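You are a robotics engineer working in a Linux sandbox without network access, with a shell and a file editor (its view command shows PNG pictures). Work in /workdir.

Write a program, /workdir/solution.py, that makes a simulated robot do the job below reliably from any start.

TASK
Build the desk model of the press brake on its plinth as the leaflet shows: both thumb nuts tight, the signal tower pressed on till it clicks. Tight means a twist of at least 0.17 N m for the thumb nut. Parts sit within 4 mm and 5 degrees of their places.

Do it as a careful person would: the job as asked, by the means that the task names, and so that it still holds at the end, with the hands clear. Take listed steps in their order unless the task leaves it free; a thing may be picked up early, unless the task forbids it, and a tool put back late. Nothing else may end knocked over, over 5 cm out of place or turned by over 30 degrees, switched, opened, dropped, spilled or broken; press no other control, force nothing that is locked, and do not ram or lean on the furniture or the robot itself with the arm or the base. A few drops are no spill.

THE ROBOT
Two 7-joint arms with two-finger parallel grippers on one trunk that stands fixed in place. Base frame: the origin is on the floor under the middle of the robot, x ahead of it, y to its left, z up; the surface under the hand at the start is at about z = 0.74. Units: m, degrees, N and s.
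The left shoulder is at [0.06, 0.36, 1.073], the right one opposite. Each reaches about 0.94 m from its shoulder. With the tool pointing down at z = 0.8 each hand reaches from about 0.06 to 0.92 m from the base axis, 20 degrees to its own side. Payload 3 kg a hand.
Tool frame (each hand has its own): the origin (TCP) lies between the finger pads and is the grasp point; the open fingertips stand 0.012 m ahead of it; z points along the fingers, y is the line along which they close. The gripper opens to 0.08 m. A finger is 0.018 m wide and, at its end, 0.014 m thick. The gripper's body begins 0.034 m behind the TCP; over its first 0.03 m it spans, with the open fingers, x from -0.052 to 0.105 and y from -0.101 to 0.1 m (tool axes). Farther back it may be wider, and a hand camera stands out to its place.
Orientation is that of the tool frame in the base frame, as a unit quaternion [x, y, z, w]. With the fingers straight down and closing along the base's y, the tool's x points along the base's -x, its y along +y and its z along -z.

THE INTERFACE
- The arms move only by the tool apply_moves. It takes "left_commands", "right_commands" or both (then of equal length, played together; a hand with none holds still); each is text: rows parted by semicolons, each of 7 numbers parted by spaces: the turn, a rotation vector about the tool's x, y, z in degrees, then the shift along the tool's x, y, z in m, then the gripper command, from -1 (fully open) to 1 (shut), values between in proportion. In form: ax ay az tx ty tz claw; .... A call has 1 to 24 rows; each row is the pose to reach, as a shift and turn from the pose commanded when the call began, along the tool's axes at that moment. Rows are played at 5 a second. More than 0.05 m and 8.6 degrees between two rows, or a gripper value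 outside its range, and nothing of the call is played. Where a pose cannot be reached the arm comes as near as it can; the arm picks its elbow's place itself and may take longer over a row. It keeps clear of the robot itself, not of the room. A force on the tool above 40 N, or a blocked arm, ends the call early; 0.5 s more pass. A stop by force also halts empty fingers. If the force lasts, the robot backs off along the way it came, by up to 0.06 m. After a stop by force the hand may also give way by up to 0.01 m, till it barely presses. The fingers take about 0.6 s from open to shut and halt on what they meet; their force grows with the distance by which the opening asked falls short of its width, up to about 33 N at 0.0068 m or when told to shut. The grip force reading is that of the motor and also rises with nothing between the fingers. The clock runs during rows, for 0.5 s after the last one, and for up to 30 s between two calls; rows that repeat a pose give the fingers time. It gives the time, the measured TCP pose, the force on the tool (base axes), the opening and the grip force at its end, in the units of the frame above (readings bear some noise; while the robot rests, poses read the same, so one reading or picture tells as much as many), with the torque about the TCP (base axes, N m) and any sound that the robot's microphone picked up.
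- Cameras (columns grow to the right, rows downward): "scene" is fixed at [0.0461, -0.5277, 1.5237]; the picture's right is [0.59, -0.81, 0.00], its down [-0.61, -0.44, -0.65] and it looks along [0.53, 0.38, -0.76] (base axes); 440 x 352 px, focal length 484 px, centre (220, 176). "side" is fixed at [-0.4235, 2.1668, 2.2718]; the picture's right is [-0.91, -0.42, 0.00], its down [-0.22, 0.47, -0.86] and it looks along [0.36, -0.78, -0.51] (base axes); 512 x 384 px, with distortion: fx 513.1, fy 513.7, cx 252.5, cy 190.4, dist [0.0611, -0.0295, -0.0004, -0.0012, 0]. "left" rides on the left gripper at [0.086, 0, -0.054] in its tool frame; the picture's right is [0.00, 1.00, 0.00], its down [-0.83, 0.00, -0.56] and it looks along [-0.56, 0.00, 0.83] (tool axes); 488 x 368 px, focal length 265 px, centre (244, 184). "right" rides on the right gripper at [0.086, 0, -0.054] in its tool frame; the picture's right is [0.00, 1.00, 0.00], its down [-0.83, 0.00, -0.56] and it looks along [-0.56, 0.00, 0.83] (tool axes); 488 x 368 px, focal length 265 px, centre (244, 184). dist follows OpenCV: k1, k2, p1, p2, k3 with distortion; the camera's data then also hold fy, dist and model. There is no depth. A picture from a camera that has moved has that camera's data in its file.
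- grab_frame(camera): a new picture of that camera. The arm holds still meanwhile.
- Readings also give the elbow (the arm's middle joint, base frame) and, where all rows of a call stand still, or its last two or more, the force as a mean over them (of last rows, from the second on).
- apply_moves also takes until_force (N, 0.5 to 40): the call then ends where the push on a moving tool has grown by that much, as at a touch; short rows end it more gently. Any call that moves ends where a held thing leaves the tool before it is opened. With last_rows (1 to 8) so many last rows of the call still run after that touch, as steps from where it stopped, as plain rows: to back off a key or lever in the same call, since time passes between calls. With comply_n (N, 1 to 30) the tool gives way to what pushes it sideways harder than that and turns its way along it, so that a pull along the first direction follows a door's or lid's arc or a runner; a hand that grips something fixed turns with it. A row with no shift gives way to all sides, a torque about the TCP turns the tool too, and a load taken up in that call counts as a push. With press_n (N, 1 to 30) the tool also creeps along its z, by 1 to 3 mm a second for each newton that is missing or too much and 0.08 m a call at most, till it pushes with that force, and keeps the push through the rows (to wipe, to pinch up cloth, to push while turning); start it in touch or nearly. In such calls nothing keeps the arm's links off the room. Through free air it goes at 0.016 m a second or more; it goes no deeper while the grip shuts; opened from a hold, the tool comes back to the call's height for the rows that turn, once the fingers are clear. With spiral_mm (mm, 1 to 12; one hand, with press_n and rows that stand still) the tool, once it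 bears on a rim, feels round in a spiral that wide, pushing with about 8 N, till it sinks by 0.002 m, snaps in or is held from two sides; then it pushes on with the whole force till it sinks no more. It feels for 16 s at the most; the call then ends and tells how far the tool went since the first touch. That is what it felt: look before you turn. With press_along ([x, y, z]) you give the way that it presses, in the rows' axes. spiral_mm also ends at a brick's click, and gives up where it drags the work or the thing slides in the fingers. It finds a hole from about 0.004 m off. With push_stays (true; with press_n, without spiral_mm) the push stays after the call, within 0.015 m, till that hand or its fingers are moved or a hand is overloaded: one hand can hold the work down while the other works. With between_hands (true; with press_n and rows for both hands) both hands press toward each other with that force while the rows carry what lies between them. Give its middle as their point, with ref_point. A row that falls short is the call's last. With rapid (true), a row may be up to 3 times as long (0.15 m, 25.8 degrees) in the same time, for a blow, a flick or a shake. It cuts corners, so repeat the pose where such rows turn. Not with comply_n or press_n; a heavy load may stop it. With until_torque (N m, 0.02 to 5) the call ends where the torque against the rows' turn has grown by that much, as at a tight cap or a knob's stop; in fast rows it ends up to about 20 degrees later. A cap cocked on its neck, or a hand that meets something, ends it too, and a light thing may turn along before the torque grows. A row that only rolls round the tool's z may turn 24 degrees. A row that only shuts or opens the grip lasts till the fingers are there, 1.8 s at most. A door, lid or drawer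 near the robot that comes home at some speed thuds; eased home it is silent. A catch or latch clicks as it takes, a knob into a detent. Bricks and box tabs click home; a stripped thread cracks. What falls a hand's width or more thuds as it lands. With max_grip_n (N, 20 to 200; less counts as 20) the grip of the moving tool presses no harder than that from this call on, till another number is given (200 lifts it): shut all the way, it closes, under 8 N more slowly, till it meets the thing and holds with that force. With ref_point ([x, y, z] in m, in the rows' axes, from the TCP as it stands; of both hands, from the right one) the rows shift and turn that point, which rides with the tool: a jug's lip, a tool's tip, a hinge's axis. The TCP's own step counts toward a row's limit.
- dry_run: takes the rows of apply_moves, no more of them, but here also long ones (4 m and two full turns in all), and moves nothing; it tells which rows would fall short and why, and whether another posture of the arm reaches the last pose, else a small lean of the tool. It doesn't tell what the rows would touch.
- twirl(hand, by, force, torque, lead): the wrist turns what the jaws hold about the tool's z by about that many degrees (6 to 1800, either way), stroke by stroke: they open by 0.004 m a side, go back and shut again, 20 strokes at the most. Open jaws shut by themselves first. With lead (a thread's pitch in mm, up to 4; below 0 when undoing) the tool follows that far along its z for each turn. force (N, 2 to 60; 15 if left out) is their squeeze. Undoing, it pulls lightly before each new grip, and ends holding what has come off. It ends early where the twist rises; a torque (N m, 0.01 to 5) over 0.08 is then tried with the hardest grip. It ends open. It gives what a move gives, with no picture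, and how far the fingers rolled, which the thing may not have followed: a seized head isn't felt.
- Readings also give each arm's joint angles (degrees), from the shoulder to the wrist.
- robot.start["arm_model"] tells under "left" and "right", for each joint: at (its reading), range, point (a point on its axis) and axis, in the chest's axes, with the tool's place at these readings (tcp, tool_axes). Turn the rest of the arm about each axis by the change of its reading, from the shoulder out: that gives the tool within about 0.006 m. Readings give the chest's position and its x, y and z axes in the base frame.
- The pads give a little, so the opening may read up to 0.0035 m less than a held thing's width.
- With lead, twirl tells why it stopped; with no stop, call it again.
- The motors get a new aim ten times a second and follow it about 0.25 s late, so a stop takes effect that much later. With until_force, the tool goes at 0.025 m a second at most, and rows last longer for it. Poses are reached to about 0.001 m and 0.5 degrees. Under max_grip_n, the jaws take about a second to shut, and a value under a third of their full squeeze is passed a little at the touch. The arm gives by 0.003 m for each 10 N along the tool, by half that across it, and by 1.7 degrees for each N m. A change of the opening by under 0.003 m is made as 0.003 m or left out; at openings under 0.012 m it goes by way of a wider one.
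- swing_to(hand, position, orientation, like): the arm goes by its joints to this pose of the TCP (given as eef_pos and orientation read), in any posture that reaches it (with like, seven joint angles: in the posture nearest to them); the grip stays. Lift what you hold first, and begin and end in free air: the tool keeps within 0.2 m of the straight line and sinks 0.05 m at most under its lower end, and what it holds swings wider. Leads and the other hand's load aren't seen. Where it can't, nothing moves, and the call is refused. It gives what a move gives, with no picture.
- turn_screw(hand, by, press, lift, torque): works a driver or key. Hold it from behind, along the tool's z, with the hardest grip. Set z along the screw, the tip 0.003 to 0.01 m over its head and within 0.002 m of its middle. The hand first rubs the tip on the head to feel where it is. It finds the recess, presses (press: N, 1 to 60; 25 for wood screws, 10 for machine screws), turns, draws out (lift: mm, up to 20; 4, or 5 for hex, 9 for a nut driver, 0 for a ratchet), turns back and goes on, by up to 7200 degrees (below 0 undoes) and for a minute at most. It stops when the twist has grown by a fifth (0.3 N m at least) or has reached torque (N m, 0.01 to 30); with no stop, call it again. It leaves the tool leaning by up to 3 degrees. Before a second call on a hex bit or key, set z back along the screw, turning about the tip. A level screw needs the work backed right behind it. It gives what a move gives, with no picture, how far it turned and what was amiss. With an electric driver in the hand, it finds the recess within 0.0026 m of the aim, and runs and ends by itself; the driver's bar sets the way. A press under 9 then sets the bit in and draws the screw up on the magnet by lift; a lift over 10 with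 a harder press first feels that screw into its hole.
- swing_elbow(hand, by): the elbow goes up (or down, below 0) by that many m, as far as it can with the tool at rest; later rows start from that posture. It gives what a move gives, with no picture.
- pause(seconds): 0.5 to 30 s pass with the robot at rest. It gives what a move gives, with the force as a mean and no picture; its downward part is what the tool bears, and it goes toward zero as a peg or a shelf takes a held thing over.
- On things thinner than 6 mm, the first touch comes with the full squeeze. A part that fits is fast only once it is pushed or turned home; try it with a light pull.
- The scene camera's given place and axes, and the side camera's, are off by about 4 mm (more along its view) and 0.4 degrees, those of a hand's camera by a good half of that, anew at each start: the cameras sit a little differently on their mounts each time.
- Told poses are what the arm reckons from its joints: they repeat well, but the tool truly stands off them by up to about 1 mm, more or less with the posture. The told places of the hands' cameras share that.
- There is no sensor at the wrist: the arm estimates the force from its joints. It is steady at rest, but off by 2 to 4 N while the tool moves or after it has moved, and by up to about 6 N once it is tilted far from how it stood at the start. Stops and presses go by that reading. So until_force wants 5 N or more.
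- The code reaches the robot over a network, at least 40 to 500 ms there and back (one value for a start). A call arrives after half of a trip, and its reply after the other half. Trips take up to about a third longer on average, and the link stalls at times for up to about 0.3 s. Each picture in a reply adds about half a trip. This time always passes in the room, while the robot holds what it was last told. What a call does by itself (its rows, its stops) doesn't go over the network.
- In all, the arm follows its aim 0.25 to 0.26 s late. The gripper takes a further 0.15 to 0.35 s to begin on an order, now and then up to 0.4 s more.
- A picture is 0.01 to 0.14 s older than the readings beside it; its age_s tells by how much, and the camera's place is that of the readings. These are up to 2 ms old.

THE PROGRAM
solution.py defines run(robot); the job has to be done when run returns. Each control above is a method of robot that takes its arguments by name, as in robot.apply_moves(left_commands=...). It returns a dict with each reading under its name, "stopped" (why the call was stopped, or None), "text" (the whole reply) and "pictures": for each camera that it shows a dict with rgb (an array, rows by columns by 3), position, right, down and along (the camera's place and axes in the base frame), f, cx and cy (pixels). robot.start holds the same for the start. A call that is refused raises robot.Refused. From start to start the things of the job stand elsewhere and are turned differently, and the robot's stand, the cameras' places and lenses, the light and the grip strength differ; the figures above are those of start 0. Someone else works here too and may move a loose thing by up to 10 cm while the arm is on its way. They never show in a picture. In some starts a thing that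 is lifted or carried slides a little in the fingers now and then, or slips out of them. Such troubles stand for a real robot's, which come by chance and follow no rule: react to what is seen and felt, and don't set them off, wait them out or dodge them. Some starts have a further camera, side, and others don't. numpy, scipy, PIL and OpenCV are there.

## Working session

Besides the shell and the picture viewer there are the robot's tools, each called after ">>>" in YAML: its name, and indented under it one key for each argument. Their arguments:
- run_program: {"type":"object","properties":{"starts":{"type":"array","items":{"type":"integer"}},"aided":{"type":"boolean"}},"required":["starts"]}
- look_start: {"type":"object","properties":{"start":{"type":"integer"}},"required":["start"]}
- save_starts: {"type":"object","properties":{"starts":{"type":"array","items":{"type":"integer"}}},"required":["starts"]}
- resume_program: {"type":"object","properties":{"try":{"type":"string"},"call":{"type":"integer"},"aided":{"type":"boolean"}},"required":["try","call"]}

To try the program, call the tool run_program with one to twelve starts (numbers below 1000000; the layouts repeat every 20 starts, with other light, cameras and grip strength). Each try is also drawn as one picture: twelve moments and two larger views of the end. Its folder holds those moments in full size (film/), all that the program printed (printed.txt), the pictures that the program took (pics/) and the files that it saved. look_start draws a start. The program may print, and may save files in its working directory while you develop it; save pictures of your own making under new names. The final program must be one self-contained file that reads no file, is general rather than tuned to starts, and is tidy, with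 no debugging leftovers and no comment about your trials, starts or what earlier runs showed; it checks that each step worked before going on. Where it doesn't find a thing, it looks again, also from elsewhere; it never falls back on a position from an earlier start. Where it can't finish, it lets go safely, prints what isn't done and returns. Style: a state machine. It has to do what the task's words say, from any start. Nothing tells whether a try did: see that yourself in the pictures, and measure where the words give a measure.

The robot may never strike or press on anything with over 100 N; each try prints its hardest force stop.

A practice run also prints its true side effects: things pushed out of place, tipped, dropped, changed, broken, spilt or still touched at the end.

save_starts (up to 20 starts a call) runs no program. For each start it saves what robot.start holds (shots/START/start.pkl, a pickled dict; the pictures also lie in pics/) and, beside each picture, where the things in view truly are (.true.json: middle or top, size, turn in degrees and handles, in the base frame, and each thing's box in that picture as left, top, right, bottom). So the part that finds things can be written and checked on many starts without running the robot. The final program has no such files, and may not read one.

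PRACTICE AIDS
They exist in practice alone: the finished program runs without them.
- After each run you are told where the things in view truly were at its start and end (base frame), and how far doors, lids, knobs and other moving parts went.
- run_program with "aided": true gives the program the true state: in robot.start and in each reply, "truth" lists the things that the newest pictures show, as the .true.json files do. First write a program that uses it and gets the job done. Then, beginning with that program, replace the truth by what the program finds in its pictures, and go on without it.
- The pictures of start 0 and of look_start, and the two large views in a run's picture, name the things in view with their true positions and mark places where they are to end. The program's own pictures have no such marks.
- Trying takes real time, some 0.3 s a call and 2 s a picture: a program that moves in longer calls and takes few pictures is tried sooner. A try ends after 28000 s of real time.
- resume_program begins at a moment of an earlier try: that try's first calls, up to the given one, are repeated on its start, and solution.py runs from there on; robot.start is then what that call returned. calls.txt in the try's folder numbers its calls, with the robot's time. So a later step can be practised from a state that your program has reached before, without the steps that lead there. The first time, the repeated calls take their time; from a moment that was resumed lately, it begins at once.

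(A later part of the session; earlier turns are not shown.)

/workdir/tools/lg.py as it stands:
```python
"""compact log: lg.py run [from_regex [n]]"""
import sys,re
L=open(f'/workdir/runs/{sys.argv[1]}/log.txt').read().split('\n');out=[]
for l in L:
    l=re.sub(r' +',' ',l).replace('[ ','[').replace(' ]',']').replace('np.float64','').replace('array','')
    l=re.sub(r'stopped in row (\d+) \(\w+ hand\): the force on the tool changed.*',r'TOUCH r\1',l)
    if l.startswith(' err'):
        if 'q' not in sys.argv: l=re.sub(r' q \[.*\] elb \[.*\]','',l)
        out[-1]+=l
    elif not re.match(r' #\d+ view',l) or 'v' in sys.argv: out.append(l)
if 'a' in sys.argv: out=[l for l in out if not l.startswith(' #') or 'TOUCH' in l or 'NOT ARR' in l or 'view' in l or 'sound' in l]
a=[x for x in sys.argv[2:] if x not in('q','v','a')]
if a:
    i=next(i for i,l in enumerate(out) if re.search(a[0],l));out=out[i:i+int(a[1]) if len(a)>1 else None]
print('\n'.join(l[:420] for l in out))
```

```bash
cd /workdir && cat dev/exp_press.py; python tools/lg.py 014_start30 | cut -c1-230 | head -70; python tools/lg.py 013_start36 "APPROACH FIT thumb" 44 | cut -c1-260
```

```text
def _press(self):
    arm = self.plan.arm
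    arm.go(hold=12, press_n=28)
    self.let_go(); self.plan.part.fitted = True; self.plan.part.pose = self.plan.goal
    nut = [p for p in self.bench.parts if p.kind is NUT][0]
    pl = self.planner.fit(nut, nut.pose, nut.seat, self.bench.obstacles(nut)); arm = pl.arm
    arm.asked_opening = 0.031
    self.retire(self.plan.arm.other)
    g = pl.start @ pl.grip; P = g[:3, 3].copy()
    self.travel(arm, raised(g, HOVER)); arm.go(g, step=0.005)
    def see(): arm.look(); _log([(u['yaw'], u['foot_top_z']) for u in _D.truth if 'nut' in u['name']])
    for k in range(3):
        arm.roll(arm.roll_room()[1], P); arm.set_opening(0.0 if k == 0 else 0.0215); P[2] += 0.00078; arm.roll(arm.roll_room()[0], P); arm.set_opening(0.031)
    see()
    for k in range(4):
        arm.roll(arm.roll_room()[0], P); arm.set_opening(0.0215); P[2] -= 0.00078 * (k < 3); arm.roll(arm.roll_room()[1], P); arm.set_opening(0.031); see()
    arm.roll(arm.roll_room()[0], P)
    for o, t in ((0.020, 0.3), (0, 0.3), (0, 0.45), (0, 0.6), (0, 1.5)):
        arm.set_opening(o); arm.roll(40, P, rate=2, until_torque=t); arm.go(hold=2); arm.set_opening(0.031); see()
    arm.go(raised(arm.aim, HOVER), step=0.01)
    return State.CHOOSE
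Job.press = _press
 #392 1251s r {'press_n': 12} [698.3 -4.2 921.7] F [-0.2 -0.2 11.9] Mz 0.11 o 12.9 err [0.24 0.45 2.69] 
{'stopped': None, 'clock': 1251.3, "right joints allow a turn about the tool's z of": [100.0, -260.0]}
 #393 1254s r {'press_n': 18} [698.3 -4.2 920.7] F [-2.3 -2. 17.3] Mz 0.01 o 12.9 heard: snap err [-0. 0. -1.] 
{'stopped': None, 'clock': 1253.7, "right joints allow a turn about the tool's z of": [100.0, -260.0], 'heard': 'snap'}
 #394 1256s r {'press_n': 24} [698.4 -4.2 920.6] F [-4.1 -2.9 23.5] Mz -0.03 o 12.9 err [0.1 0. -0.1] 
{'stopped': None, 'clock': 1256.1, "right joints allow a turn about the tool's z of": [100.0, -260.0]}
 #395 1258s r {'press_n': 30} [698.7 -4. 920.5] F [-5.9 -4.2 29.9] Mz -0.05 o 12.9 err [0.3 0.2 -0.1] 
{'stopped': None, 'clock': 1258.5, "right joints allow a turn about the tool's z of": [100.0, -260.0]}
 #396 1261s r [698.5 -4.2 920.5] F [2. 0.2 0.8] Mz -0.07 o 20.1 err [-0.2 -0.2 0.] 
 #397 1263s r [698.4 -4.7 947.8] F [1.4 -0.7 -2.1] Mz -0.22 o 20.1 err [-0.25 -0.65 -17.7] NOT ARRIVED
 #398 1267s l [441. 389.5 1109.6] F [2.3 -1.6 0.5] Mz 0.19 o 79.5 err [0.39 0.25 0.16] 
 #399 1268s l {'by': 0.1} [441. 389.5 1109.6] F [2.2 -1.6 0.6] Mz 0.2 o 79.5 left hand out of reach, approached as far as the arm can: row 1
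 #400 1269s l [441. 389.5 1109.6] F [2.3 -1.7 0.6] Mz 0.2 o 79.5 err [0.29 0.18 0.12] 
 #401 1272s r [728.8 -58.7 941.4] F [1.3 -1.1 1.3] Mz -0.06 o 39.9 err [0.35 0.5 -0.43] 
 #402 1274s r [727.8 -59.1 896.3] F [-0.2 -1.4 1.7] Mz 0.17 o 39.9 err [-0.65 0.1 -0.53] 
 #403 1294s r {'by': 200, 'force': 15, 'torque': 0.25, 'lead': 1.0} [727.9 -58.9 896.6] F [1.3 -0.8 0.1] Mz -0.08 o 36.9 fingers rolled: 200.0 strokes: 2
{'stopped': None, 'clock': 1294.3, 'fingers rolled': 200.0, 'strokes': 2} 0.1
[{'name': 'thumb nut', 'centre': [0.669, 0.049, 0.888], 'size': [0.024, 0.024, 0.014], 'yaw': 87.0, 'tilt': 0, 'foot_top_z': [0.881, 0.895]}, {'name': 'thumb nut', 'centre': [0.729, -0.06, 0.888], 'size': [0.024, 0.024, 0.014], 'y
 #405 1326s r {'by': 200, 'force': 15, 'torque': 0.25, 'lead': 1.0} [728.2 -59.5 896.8] F [0.7 -0.3 -0.5] Mz -0.03 o 36.3 fingers rolled: 200.0 strokes: 3
{'stopped': None, 'clock': 1325.5, 'fingers rolled': 200.0, 'strokes': 3} 0.1
[{'name': 'thumb nut', 'centre': [0.668, 0.049, 0.888], 'size': [0.024, 0.024, 0.014], 'yaw': 87.0, 'tilt': 0, 'foot_top_z': [0.881, 0.895]}, {'name': 'thumb nut', 'centre': [0.729, -0.06, 0.888], 'size': [0.024, 0.024, 0.014], 'y
 #407 1348s r {'by': 200, 'force': 15, 'torque': 0.35, 'lead': 1.0} [728.1 -59.1 896.8] F [2.2 -0.2 -0.6] Mz -0.03 o 36.3 fingers rolled: 200.0 strokes: 3
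{'stopped': None, 'clock': 1347.7, 'fingers rolled': 200.0, 'strokes': 3} 0.1
[{'name': 'thumb nut', 'centre': [0.669, 0.049, 0.888], 'size': [0.024, 0.024, 0.014], 'yaw': 87.0, 'tilt': 0, 'foot_top_z': [0.881, 0.895]}, {'name': 'thumb nut', 'centre': [0.729, -0.06, 0.888], 'size': [0.024, 0.024, 0.014], 'y
 #409 1367s r {'by': 200, 'force': 15, 'torque': 0.5, 'lead': 1.0} [727.5 -60. 896.5] F [1.2 0.1 -0.4] Mz -0.12 o 36.9 fingers rolled: 200.0 strokes: 2
{'stopped': None, 'clock': 1367.0, 'fingers rolled': 200.0, 'strokes': 2} 0.0
[{'name': 'thumb nut', 'centre': [0.669, 0.049, 0.888], 'size': [0.024, 0.024, 0.014], 'yaw': 87.0, 'tilt': 0, 'foot_top_z': [0.881, 0.895]}, {'name': 'thumb nut', 'centre': [0.729, -0.06, 0.888], 'size': [0.024, 0.024, 0.014], 'y
 #411 1385s r {'by': 200, 'force': 15, 'torque': 0.7, 'lead': 1.0} [728.2 -59.9 896.4] F [1.2 0.7 -0.9] Mz 0.01 o 36.3 fingers rolled: 200.0 strokes: 2
{'stopped': None, 'clock': 1384.8, 'fingers rolled': 200.0, 'strokes': 2} 0.1
[{'name': 'thumb nut', 'centre': [0.669, 0.049, 0.888], 'size': [0.024, 0.024, 0.014], 'yaw': 87.0, 'tilt': 0, 'foot_top_z': [0.881, 0.895]}, {'name': 'thumb nut', 'centre': [0.729, -0.06, 0.888], 'size': [0.024, 0.024, 0.014], 'y
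 #413 1403s r {'by': 200, 'force': 15, 'torque': 1.0, 'lead': 1.0} [728.5 -59.1 896.3] F [1.7 -0.5 -0.3] Mz -0.05 o 36.3 fingers rolled: 200.0 strokes: 2
{'stopped': None, 'clock': 1402.7, 'fingers rolled': 200.0, 'strokes': 2} 0.0
[{'name': 'thumb nut', 'centre': [0.668, 0.049, 0.888], 'size': [0.024, 0.024, 0.014], 'yaw': 87.0, 'tilt': 0, 'foot_top_z': [0.881, 0.895]}, {'name': 'thumb nut', 'centre': [0.729, -0.06, 0.888], 'size': [0.024, 0.024, 0.014], 'y
 #415 1431s r {'by': 200, 'force': 15, 'torque': 2.0, 'lead': 1.0} [728.6 -59.7 896.] F [1.7 0.1 0.6] Mz -0.09 o 36.9 fingers rolled: 200.0 strokes: 3
{'stopped': None, 'clock': 1430.8, 'fingers rolled': 200.0, 'strokes': 3} 0.1
[{'name': 'thumb nut', 'centre': [0.668, 0.049, 0.888], 'size': [0.024, 0.024, 0.014], 'yaw': 87.0, 'tilt': 0, 'foot_top_z': [0.881, 0.895]}, {'name': 'thumb nut', 'centre': [0.729, -0.06, 0.888], 'size': [0.024, 0.024, 0.014], 'y
 #417 1433s r [728.6 -60.2 940.7] F [2.5 1.7 -0.9] Mz -0.13 o 36.9 err [0. -0.5 -0.3] 

APPROACH FIT thumb nut right cost 2.8 pitch 0 grip [0. 0. 15.] @274 t=643 cpu=53
 #275 648s r [437.2 -27.1 799.4] F [1. 1.2 -1.4] Mz 0.06 o 39.8 err [0.25 -0.38 -0.21] 
 #276 650s r {'by': 0.1} [437.3 -27.2 799.4] F [1.2 1.2 -1.5] Mz 0.05 o 39.8 right hand out of reach, approached as far as the arm can: row 1
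 #277 651s r [437.3 -27.2 799.4] F [0.9 1.2 -1.4] Mz 0.05 o 39.8 err [0.29 -0.39 -0.15] 
 align thumb nut 1 [0.22 -0.38 0. 0. 0. 0.] e 0.76 c 0.94 truth-est [-0.05 0.34 0.25] yaw 0 tilt 0
GRASP thumb nut @278 t=651 cpu=53
 #279 654s r {'until_force': 10} [437.2 -28. 754.5] F [0.4 1.7 -1.] Mz 0.2 o 39.8 err [-0.05 -0.97 -0.11] 
 #280 656s r [437.2 -28.1 754.7] F [0.5 1.8 -0.9] Mz 0.19 o 22.6 err [-0.04 -0.83 0.12] 
 #281 658s r [437.1 -27.9 799.5] F [2.3 0. -3.1] Mz 0.06 o 22.6 err [-0.13 -0.42 -0.11] 
CARRY thumb nut @281 t=658 cpu=53
 #282 664s r [713.5 -64.6 927.9] F [1.9 0.3 -1.6] Mz 0.12 o 22.6 err [0.25 0.32 -0.74] 
 #283 667s l [551.6 96.6 1112.2] F [0.6 -3.4 -0.9] Mz 0.11 o 80.0 err [0.28 -0.21 0.3] 
AIM thumb nut @283 t=667 cpu=53
 align plinth 11 [0.42 -0.56 0. 0. 0. -0.29] e 0.64 c 0.87 truth-est [-0.83 0.73 0.] yaw -0 tilt 0
 align plinth 11 [-0.24 -0.23 -0.08 0. 0. 0.24] e 0.69 c 0.91 truth-est [-0.59 0.96 0.08] yaw -0 tilt 0
 align plinth 11 [-0.26 0.39 -0.24 0. 0. 0.04] e 0.65 c 0.91 truth-est [-0.33 0.57 0.32] yaw -0 tilt 0
 align top cover 1 [0.03 -0.18 0. -0.02 0. -0.] e 0.71 c 0.95 truth-est [-0.41 0.07 -0.18] yaw -0 tilt 0
 align side frame 1 [0.11 -0.04 -0. -0.05 -0. -0.] e 0.82 c 0.73 truth-est [-0. 0.55 -0.18] yaw -0 tilt 0
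 align side frame 1 [-0.02 -0.03 0. -0.01 -0. -0.] e 0.72 c 0.89 truth-est [-0.13 0.1 -0.18] yaw -0 tilt 0
 align thumb nut 1 [0.33 0.13 -0.07 0. 0.07 -0.] e 0.70 c 0.81 truth-est [-0.03 -0.29 1.13] yaw 0 tilt 1
 align thumb nut 1 [1.13 0.07 -0.74 0. 0.79 0.] e 0.74 c 0.83 truth-est [-0.94 -0.23 1.78] yaw 0 tilt 1
 align thumb nut 1 [0.47 0.04 -0.31 -0. -0.63 -0.] e 0.77 c 0.84 truth-est [-1.31 -0.27 2.1] yaw 0 tilt 1
INSERT thumb nut @285 t=667 cpu=55
 #286 671s r [712.4 -65.1 911.] F [0.7 2.7 -1.7] Mz 0.12 o 22.6 err [0.5 -0.07 -0.43] 
 #287 673s r [711.9 -65.1 906.8] F [2.7 1.7 -1.8] Mz 0.2 o 22.6 err [-0. -0.07 -0.63] 
 #288 675s r {'until_force': 7} [712.8 -64.9 901.5] F [1.8 0.9 0.1] Mz 0.19 o 22.6 TOUCH r8 err [0.9 0.13 6.57] NOT ARRIVED
TIGHTEN thumb nut @288 t=675 cpu=55
 #289 693s r {'press_n': 6, 'spiral_mm': 3} [713.5 -64.4 901.2] F [-0.1 -1.3 4.6] Mz -0.16 o 22.6 the right tool went since the first touch: [0.0012, 0.0003, -0.0002] err [0.7 0.5 -0.3] 
 #290 753s r {'by': 900, 'force': 15, 'torque': 0.25, 'lead': 1.0} [714. -64.9 899.3] F [1.7 0.4 -2.3] Mz -0.09 o 35.8 fingers rolled: 900.0 strokes: 7
 #291 813s r {'by': 900, 'force': 15, 'torque': 0.25, 'lead': 1.0} [712.4 -65.3 897.6] F [0.8 0.1 -2.8] Mz 0.08 o 35.8 fingers rolled: 900.0 strokes: 7
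 #292 874s r {'by': 900, 'force': 15, 'torque': 0.25, 'lead': 1.0} [712.9 -65.3 899.] F [2. 0.9 -1.4] Mz 0.09 o 35.8 fingers rolled: 587.0 strokes: 7 stopped: the twist at the wrist rose to the torque asked for
INSPECT thumb nut @292 t=874 cpu=55
 #293 875s r [712.9 -65.3 899.] F [2. 1.1 -1.4] Mz 0.09 o 41.8 err [0. 0. 0.] 
 #294 877s r [712.5 -65.1 943.7] F [1.8 0. -1.3] Mz 0.06 o 41.8 err [-0.4 0.2 -0.3] 
 #297 882s l [439. 389.3 1109.7] F [-0.1 -3.2 -1.] Mz -0.09 o 80.0 err [-0.89 -0.41 0.23] 
 align plinth 11 [-0.27 0.29 0. 0. 0. -0.16] e 0.65 c 0.87 truth-est [-0.06 0.28 0.] yaw -0 tilt 0
 align plinth 11 [0.25 -0.33 -0.17 0. 0. 0.2] e 0.68 c 0.77 truth-est [-0.31 0.6 0.17] yaw -0 tilt 0
 align plinth 11 [-0.19 0.44 0.61 0. 0. -0.11] e 0.65 c 0.87 truth-est [-0.12 0.16 -0.44] yaw -0 tilt 0
 align thumb nut 1 [-0.24 -0.24 -0.37 0.03 0.04 0.] e 0.76 c 0.79 truth-est [0.65 0.59 0.18] yaw -0 tilt 0
 align thumb nut 1 [-0.23 0.01 -0.95 1.84 3.38 -0.] e 0.74 c 0.81 truth-est [0.2 0.57 0.77] yaw -0 tilt 0
CHOOSE @297 t=882 cpu=56
APPROACH FIT thumb nut right cost 3.1 pitch 0 grip [0. 0. 15.] @297 t=882 cpu=56
 #298 887s r [453.5 28.1 799.8] F [1.9 -0.1 -0.5] Mz 0.04 o 41.8 err [0.23 -0.35 0.19] 
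 align thumb nut 1 [-0.02 0.21 0. 0. 0. -0.] e 0.74 c 0.96 truth-est [0.88 0.61 0.25] yaw -0 tilt 0
```

```bash
cd /workdir && python tools/lg.py 015_start30 | cut -c1-200 | head -80; sed -n 1,40p runs/013_start30/printed.txt | cut -c1-300; ls runs/013_start30 | head -80 | tr '\n' ' '
```

```text
 #392 1252s r {'press_n': 28} [698.4 -4.1 920.7] F [-6.1 -3.5 28.1] Mz -0.02 o 12.9 g 39 heard: snap err [0.34 0.55 1.69] 
 #393 1254s r [698.7 -3.9 920.7] F [2. 1.1 0.7] Mz 0.02 o 19.8 g 0 err [0.3 0.2 0.] 
 #394 1256s r [698.5 -4.9 948.9] F [1.8 0.5 -0.7] Mz -0.25 o 19.8 g 0 err [0.02 -0.85 -16.8] NOT ARRIVED
 #395 1260s l [441.2 389.8 1109.8] F [0.6 -2. 1.3] Mz 0.02 o 79.5 g 0 err [0.59 0.55 0.36] 
 #396 1261s l {'by': 0.1} [441.2 389.8 1109.7] F [0.5 -2.1 1.3] Mz 0.02 o 79.5 g 0 left hand out of reach, approached as far as the arm can: row 1
 #397 1262s l [441.2 389.8 1109.7] F [0.5 -2.1 1.3] Mz 0.03 o 79.5 g 0 err [0.44 0.41 0.17] 
 #398 1264s r [728.2 -58.6 941.8] F [0.4 -0.4 0.] Mz -0.01 o 30.9 g 0 err [-0.25 0.6 -0.03] 
 #399 1267s r [728.1 -58.6 896.9] F [1.2 -1.2 1.2] Mz 0.11 o 30.9 g 0 err [-0.35 0.6 0.07] 
 #400 1269s r [728.2 -59.1 896.7] F [0.4 -0.8 -0.6] Mz -0.12 o 30.9 g 0 err [-0.25 0.1 -0.13] 
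 #401 1270s r [728.4 -58.6 896.9] F [1.3 -0.3 -0.1] Mz -0.1 o 23.1 g 39 err [0.01 0.57 0.1] 
 #402 1274s r [728.9 -58.5 897.7] F [1.2 -0.6 0.3] Mz -0.09 o 22.5 g 38 err [0.45 0.7 0.09] 
 #403 1275s r [728. -59.4 897.8] F [0.5 -0.7 0.5] Mz -0.08 o 30.6 g 0 err [-0.56 -0.38 0.17] 
 #404 1278s r [728.4 -59.6 898.1] F [1. 0.4 -1.3] Mz -0.02 o 30.6 g 0 err [-0.05 -0.4 0.49] 
 #405 1280s r [728.5 -59.6 897.9] F [1.6 1. -1.5] Mz -0.09 o 23.7 g 8 err [0.06 -0.3 0.17] 
 #406 1283s r [728.6 -59. 898.7] F [-0.8 -0.8 0.5] Mz -0.05 o 23.4 g 12 err [0.15 0.2 0.31] 
 #407 1285s r [728.7 -58.9 898.7] F [0.2 -0.3 0.4] Mz -0.06 o 31.5 g 0 err [0.21 0.25 0.23] 
 #408 1288s r [728.5 -59.1 897.3] F [1.3 -1.1 0.1] Mz -0.06 o 31.5 g 0 err [0.05 0.1 -1.09] 
 #409 1290s r [728.4 -59.3 898.2] F [1.3 -0.8 0.4] Mz -0.14 o 23.4 g 12 err [-0.06 -0.13 0.08] 
 #410 1293s r [728.4 -58.6 899.] F [1. -0.5 0.1] Mz -0.04 o 23.4 g 11 err [-0.05 0.6 -0.17] 
 #411 1294s r [728.5 -58.8 899.1] F [1.2 -0.5 0.1] Mz -0.03 o 31.5 g 0 err [0.06 0.25 -0.03] 
[(87.0, [0.881, 0.895]), (135.0, [0.883, 0.897])]
 #413 1296s r [728.8 -58.8 899.1] F [0.9 -0.8 -0.6] Mz -0.13 o 31.5 g 0 err [0.35 0.4 -0.07] 
 #414 1298s r [728.6 -59. 899.] F [0.7 -0.9 -0.5] Mz -0.13 o 23.7 g 8 err [0.06 0.1 -0.15] 
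 #415 1301s r [728.4 -59.2 898.5] F [1.5 -1.5 0.8] Mz 0.03 o 23.1 g 10 err [-0.05 -0. 0.11] 
 #416 1303s r [728.4 -59.1 898.5] F [1.6 -2. 0.7] Mz -0.01 o 31.2 g 0 err [-0.04 0.1 0.08] 
[(87.0, [0.881, 0.895]), (-136.0, [0.882, 0.896])]
 #418 1306s r [727.8 -59.6 898.6] F [1.5 -0.3 1.6] Mz -0.1 o 31.2 g 0 err [-0.65 -0.4 0.21] 
 #419 1308s r [728.4 -59.6 898.4] F [1. -0.4 1.6] Mz -0.1 o 23.4 g 9 err [0.11 -0.3 -0.04] 
 #420 1311s r [728.5 -59.5 897.7] F [2.1 1.6 0.7] Mz -0.08 o 23.4 g 9 err [0.05 -0.3 0.09] 
 #421 1313s r [728.5 -59.6 897.7] F [1.7 0.9 0.7] Mz -0.06 o 31.5 g 0 err [0.04 -0.33 0.07] 
[(87.0, [0.881, 0.895]), (-37.0, [0.882, 0.896])]
 #423 1317s r [728.6 -59.8 897.6] F [1. 0.2 -0.3] Mz 0.01 o 31.5 g 0 err [0.15 -0.6 -0.01] 
 #424 1318s r [728.6 -59.8 897.7] F [1.3 0.4 -0.3] Mz 0.01 o 23.7 g 12 err [0.11 -0.45 0.09] 
 #425 1322s r [728.3 -59.1 896.9] F [2.4 -2.2 0.5] Mz -0.17 o 23.7 g 12 err [-0.15 0.1 0.07] 
 #426 1323s r [728.3 -59.2 896.9] F [1.3 -1.8 0.6] Mz -0.14 o 30.6 g 0 err [-0.11 -0.03 0.05] 
[(87.0, [0.881, 0.895]), (88.0, [0.881, 0.895])]
 #428 1327s r [728.5 -60.3 896.7] F [0.8 -1.5 -0.4] Mz -0.03 o 30.6 g 0 err [0.05 -1.1 -0.13] 
 #429 1329s r [728.2 -59.4 897.] F [1. -1.5 -0.8] Mz -0.08 o 23.7 g 8 err [-0.26 0.07 0.2] 
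 #430 1332s r [728.7 -59. 896.9] F [1. -1.4 0.7] Mz -0.08 o 23.4 g 9 err [0.25 0.2 0.07] 
 #431 1334s r [728.7 -59.1 896.9] F [0.4 -0.8 0.3] Mz -0.08 o 31.5 g 0 err [0.19 0.05 0.05] 
[(87.0, [0.881, 0.895]), (83.0, [0.881, 0.895])]
 #433 1337s r [729. -59.6 896.5] F [1.8 0.6 1.8] Mz -0.14 o 31.5 g 0 err [0.55 -0.4 -0.33] 
 #434 1339s r [728.6 -59.2 896.9] F [1.6 0.2 1.3] Mz -0.04 o 23.4 g 19 err [0.01 0.1 0.15] 
 #435 1345s r {'until_torque': 0.3} [728.3 -58.9 896.8] F [0.6 1.1 0.1] Mz -0.02 o 23.4 g 19 err [-0.15 0.3 -0.03] 
 #436 1346s r [728.3 -58.9 896.8] F [0.4 1.1 0.1] Mz -0.02 o 23.4 g 19 err [-0.11 0.22 -0.02] 
 #437 1348s r [728.3 -58.9 896.8] F [0.6 1.2 0.3] Mz -0.06 o 31.2 g 0 err [-0.08 0.17 -0.02] 
[(87.0, [0.881, 0.895]), (78.0, [0.881, 0.895])]
 #439 1350s r [728.3 -58.9 896.8] F [0.6 1.2 0.1] Mz -0.07 o 22.8 g 39 err [-0.06 0.13 -0.01] 
 #440 1354s r {'until_torque': 0.3} [728.2 -58.4 896.8] F [1.8 -0.2 0.] Mz -0.21 o 22.5 g 39 stopped in row 12 (right hand): the torque grew by the amount asked; the commanded pose is now the measured
 #441 1356s r [728.2 -58.5 896.8] F [1.9 0.3 -0.5] Mz -0.15 o 22.5 g 39 err [-0. -0.1 0.] 
 #442 1357s r [728.2 -58.5 896.8] F [1.8 -0.1 -0.6] Mz -0.1 o 30.6 g 0 err [-0. -0.08 0.] 
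[(87.0, [0.881, 0.895]), (71.0, [0.881, 0.895])]
 #444 1360s r [728.2 -58.4 896.8] F [1.8 -0.1 -0.5] Mz -0.08 o 22.5 g 39 err [-0. 0.04 0.] 
 #445 1362s r {'until_torque': 0.45} [728.3 -58.4 896.8] F [1.2 -1.2 -0.2] Mz -0.05 o 22.5 g 39 stopped in row 6 (right hand): the torque grew by the amount asked; the commanded pose is now the measur
 #446 1364s r [728.3 -58.4 896.8] F [1.3 -1.1 -0.2] Mz -0.08 o 22.5 g 39 err [0. 0. 0.] 
 #447 1365s r [728.2 -58.4 896.8] F [1.3 -1. -0.2] Mz -0.09 o 30.6 g 0 err [-0.1 0. 0.] 
[(87.0, [0.881, 0.895]), (65.0, [0.881, 0.895])]
 #449 1368s r [728.2 -58.4 896.8] F [1.4 -1. -0.3] Mz -0.09 o 22.5 g 39 err [-0.07 -0. 0.] 
 #450 1374s r {'until_torque': 0.6} [728.3 -58.9 897.] F [2.4 1.2 -0.2] Mz 0.12 o 23.1 g 39 err [-0.15 0.3 0.17] 
 #451 1375s r [728.1 -59. 897.] F [2. 1.2 0.] Mz 0.03 o 23.1 g 39 err [-0.31 0.12 0.13] 
 #452 1377s r [728.1 -59.3 896.8] F [0.7 0.2 -0.3] Mz -0.11 o 30.9 g 0 err [-0.23 -0.21 -0.1] 
[(87.0, [0.881, 0.895]), (63.0, [0.881, 0.895])]
 #454 1379s r [728.4 -59.4 897.] F [1.9 -0.1 -0.1] Mz -0.07 o 23.1 g 39 err [0.12 -0.25 0.12] 
 #455 1384s r {'until_torque': 1.5} [728.6 -59.2 896.9] F [1.7 0. 0.1] Mz 0.1 o 22.8 g 39 err [0.15 -0. 0.07] 
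 #456 1385s r [728.6 -59.2 896.9] F [1.6 0.4 0.1] Mz 0.09 o 22.8 g 39 err [0.11 -0. 0.05] 
 #457 1387s r [728.6 -59.1 896.9] F [0.9 0.2 -0.1] Mz -0.03 o 30.9 g 0 err [0.09 0.1 0.04] 
[(87.0, [0.881, 0.895]), (63.0, [0.881, 0.895])]
 #459 1389s r [728.2 -59.1 942.3] F [1. -0.9 -0.3] Mz -0.14 o 30.9 g 0 err [-0.34 0.07 0.43] 
CHOOSE @459 t=1389 cpu=2
APPROACH FIT fence panel right cost 5.6 pitch 16 grip [-21. 0. 82.] @459 t=1389 cpu=2
 #460 1394s r [636. -268.2 870.4] F [3. -0.8 0.2] Mz 0.0 o 18.9 g 0 err [0. -0.06 -0.3] 
 align rack of frames 2 [0.2 0.02 -0. 0. 0. -0.02] e 0.88 c 0.98 
 align fence panel 1 [0.16 -0.06 0. 0.06 -0. -0.] e 0.88 c 0.79 truth-est [-0.39 0.55 -0.] yaw 0 tilt 0
GRASP fence panel @461 t=1394 cpu=3
 #462 1397s r {'until_force': 10} [636.5 -268.5 825.1] F [1.7 0. 0.8] Mz 0.06 o 18.9 g 0 err [0.4 0.01 -0.6] 
 #463 1399s r [636.5 -268.5 825.3] F [1.7 0.1 0.9] Mz 0.05 o 2.1 g 39 err [0.3 0.01 -0.25] 
 #464 1401s r [636. -268.6 870.8] F [2.7 0.1 -1.5] Mz -0.23 o 2.1 g 39 err [-0.28 -0.1 0.31] 
CARRY fence panel @464 t=1401 cpu=3
 #465 1407s r [618.7 71.7 956.1] F [1.3 0.3 0.4] Mz -0.02 o 2.1 g 39 err [0.42 -0.06 -0.33] 
 #466 1408s r [618.7 71.6 956.1] F [0.9 -0.3 0.2] Mz -0.03 o 2.1 g 40 err [0.42 -0.16 -0.33] 
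Not done: fence panel
calls.txt ck_105.pkl ck_112.pkl ck_121.pkl ck_131.pkl ck_145.pkl ck_157.pkl ck_164.pkl ck_176.pkl ck_184.pkl ck_195.pkl ck_197.pkl ck_204.pkl ck_217.pkl ck_231.pkl ck_243.pkl ck_252.pkl ck_262.pkl ck_272.pkl ck_284.pkl ck_291.pkl ck_296.pkl ck_307.pkl ck_314.pkl ck_319.pkl ck_330.pkl ck_340.pkl ck_352.pkl ck_365.pkl ck_377.pkl ck_386.pkl ck_391.pkl ck_399.pkl ck_58.pkl ck_67.pkl ck_77.pkl ck_84.pkl ck_94.pkl film film.png log.txt pics printed.txt solution.py views.pkl 
```

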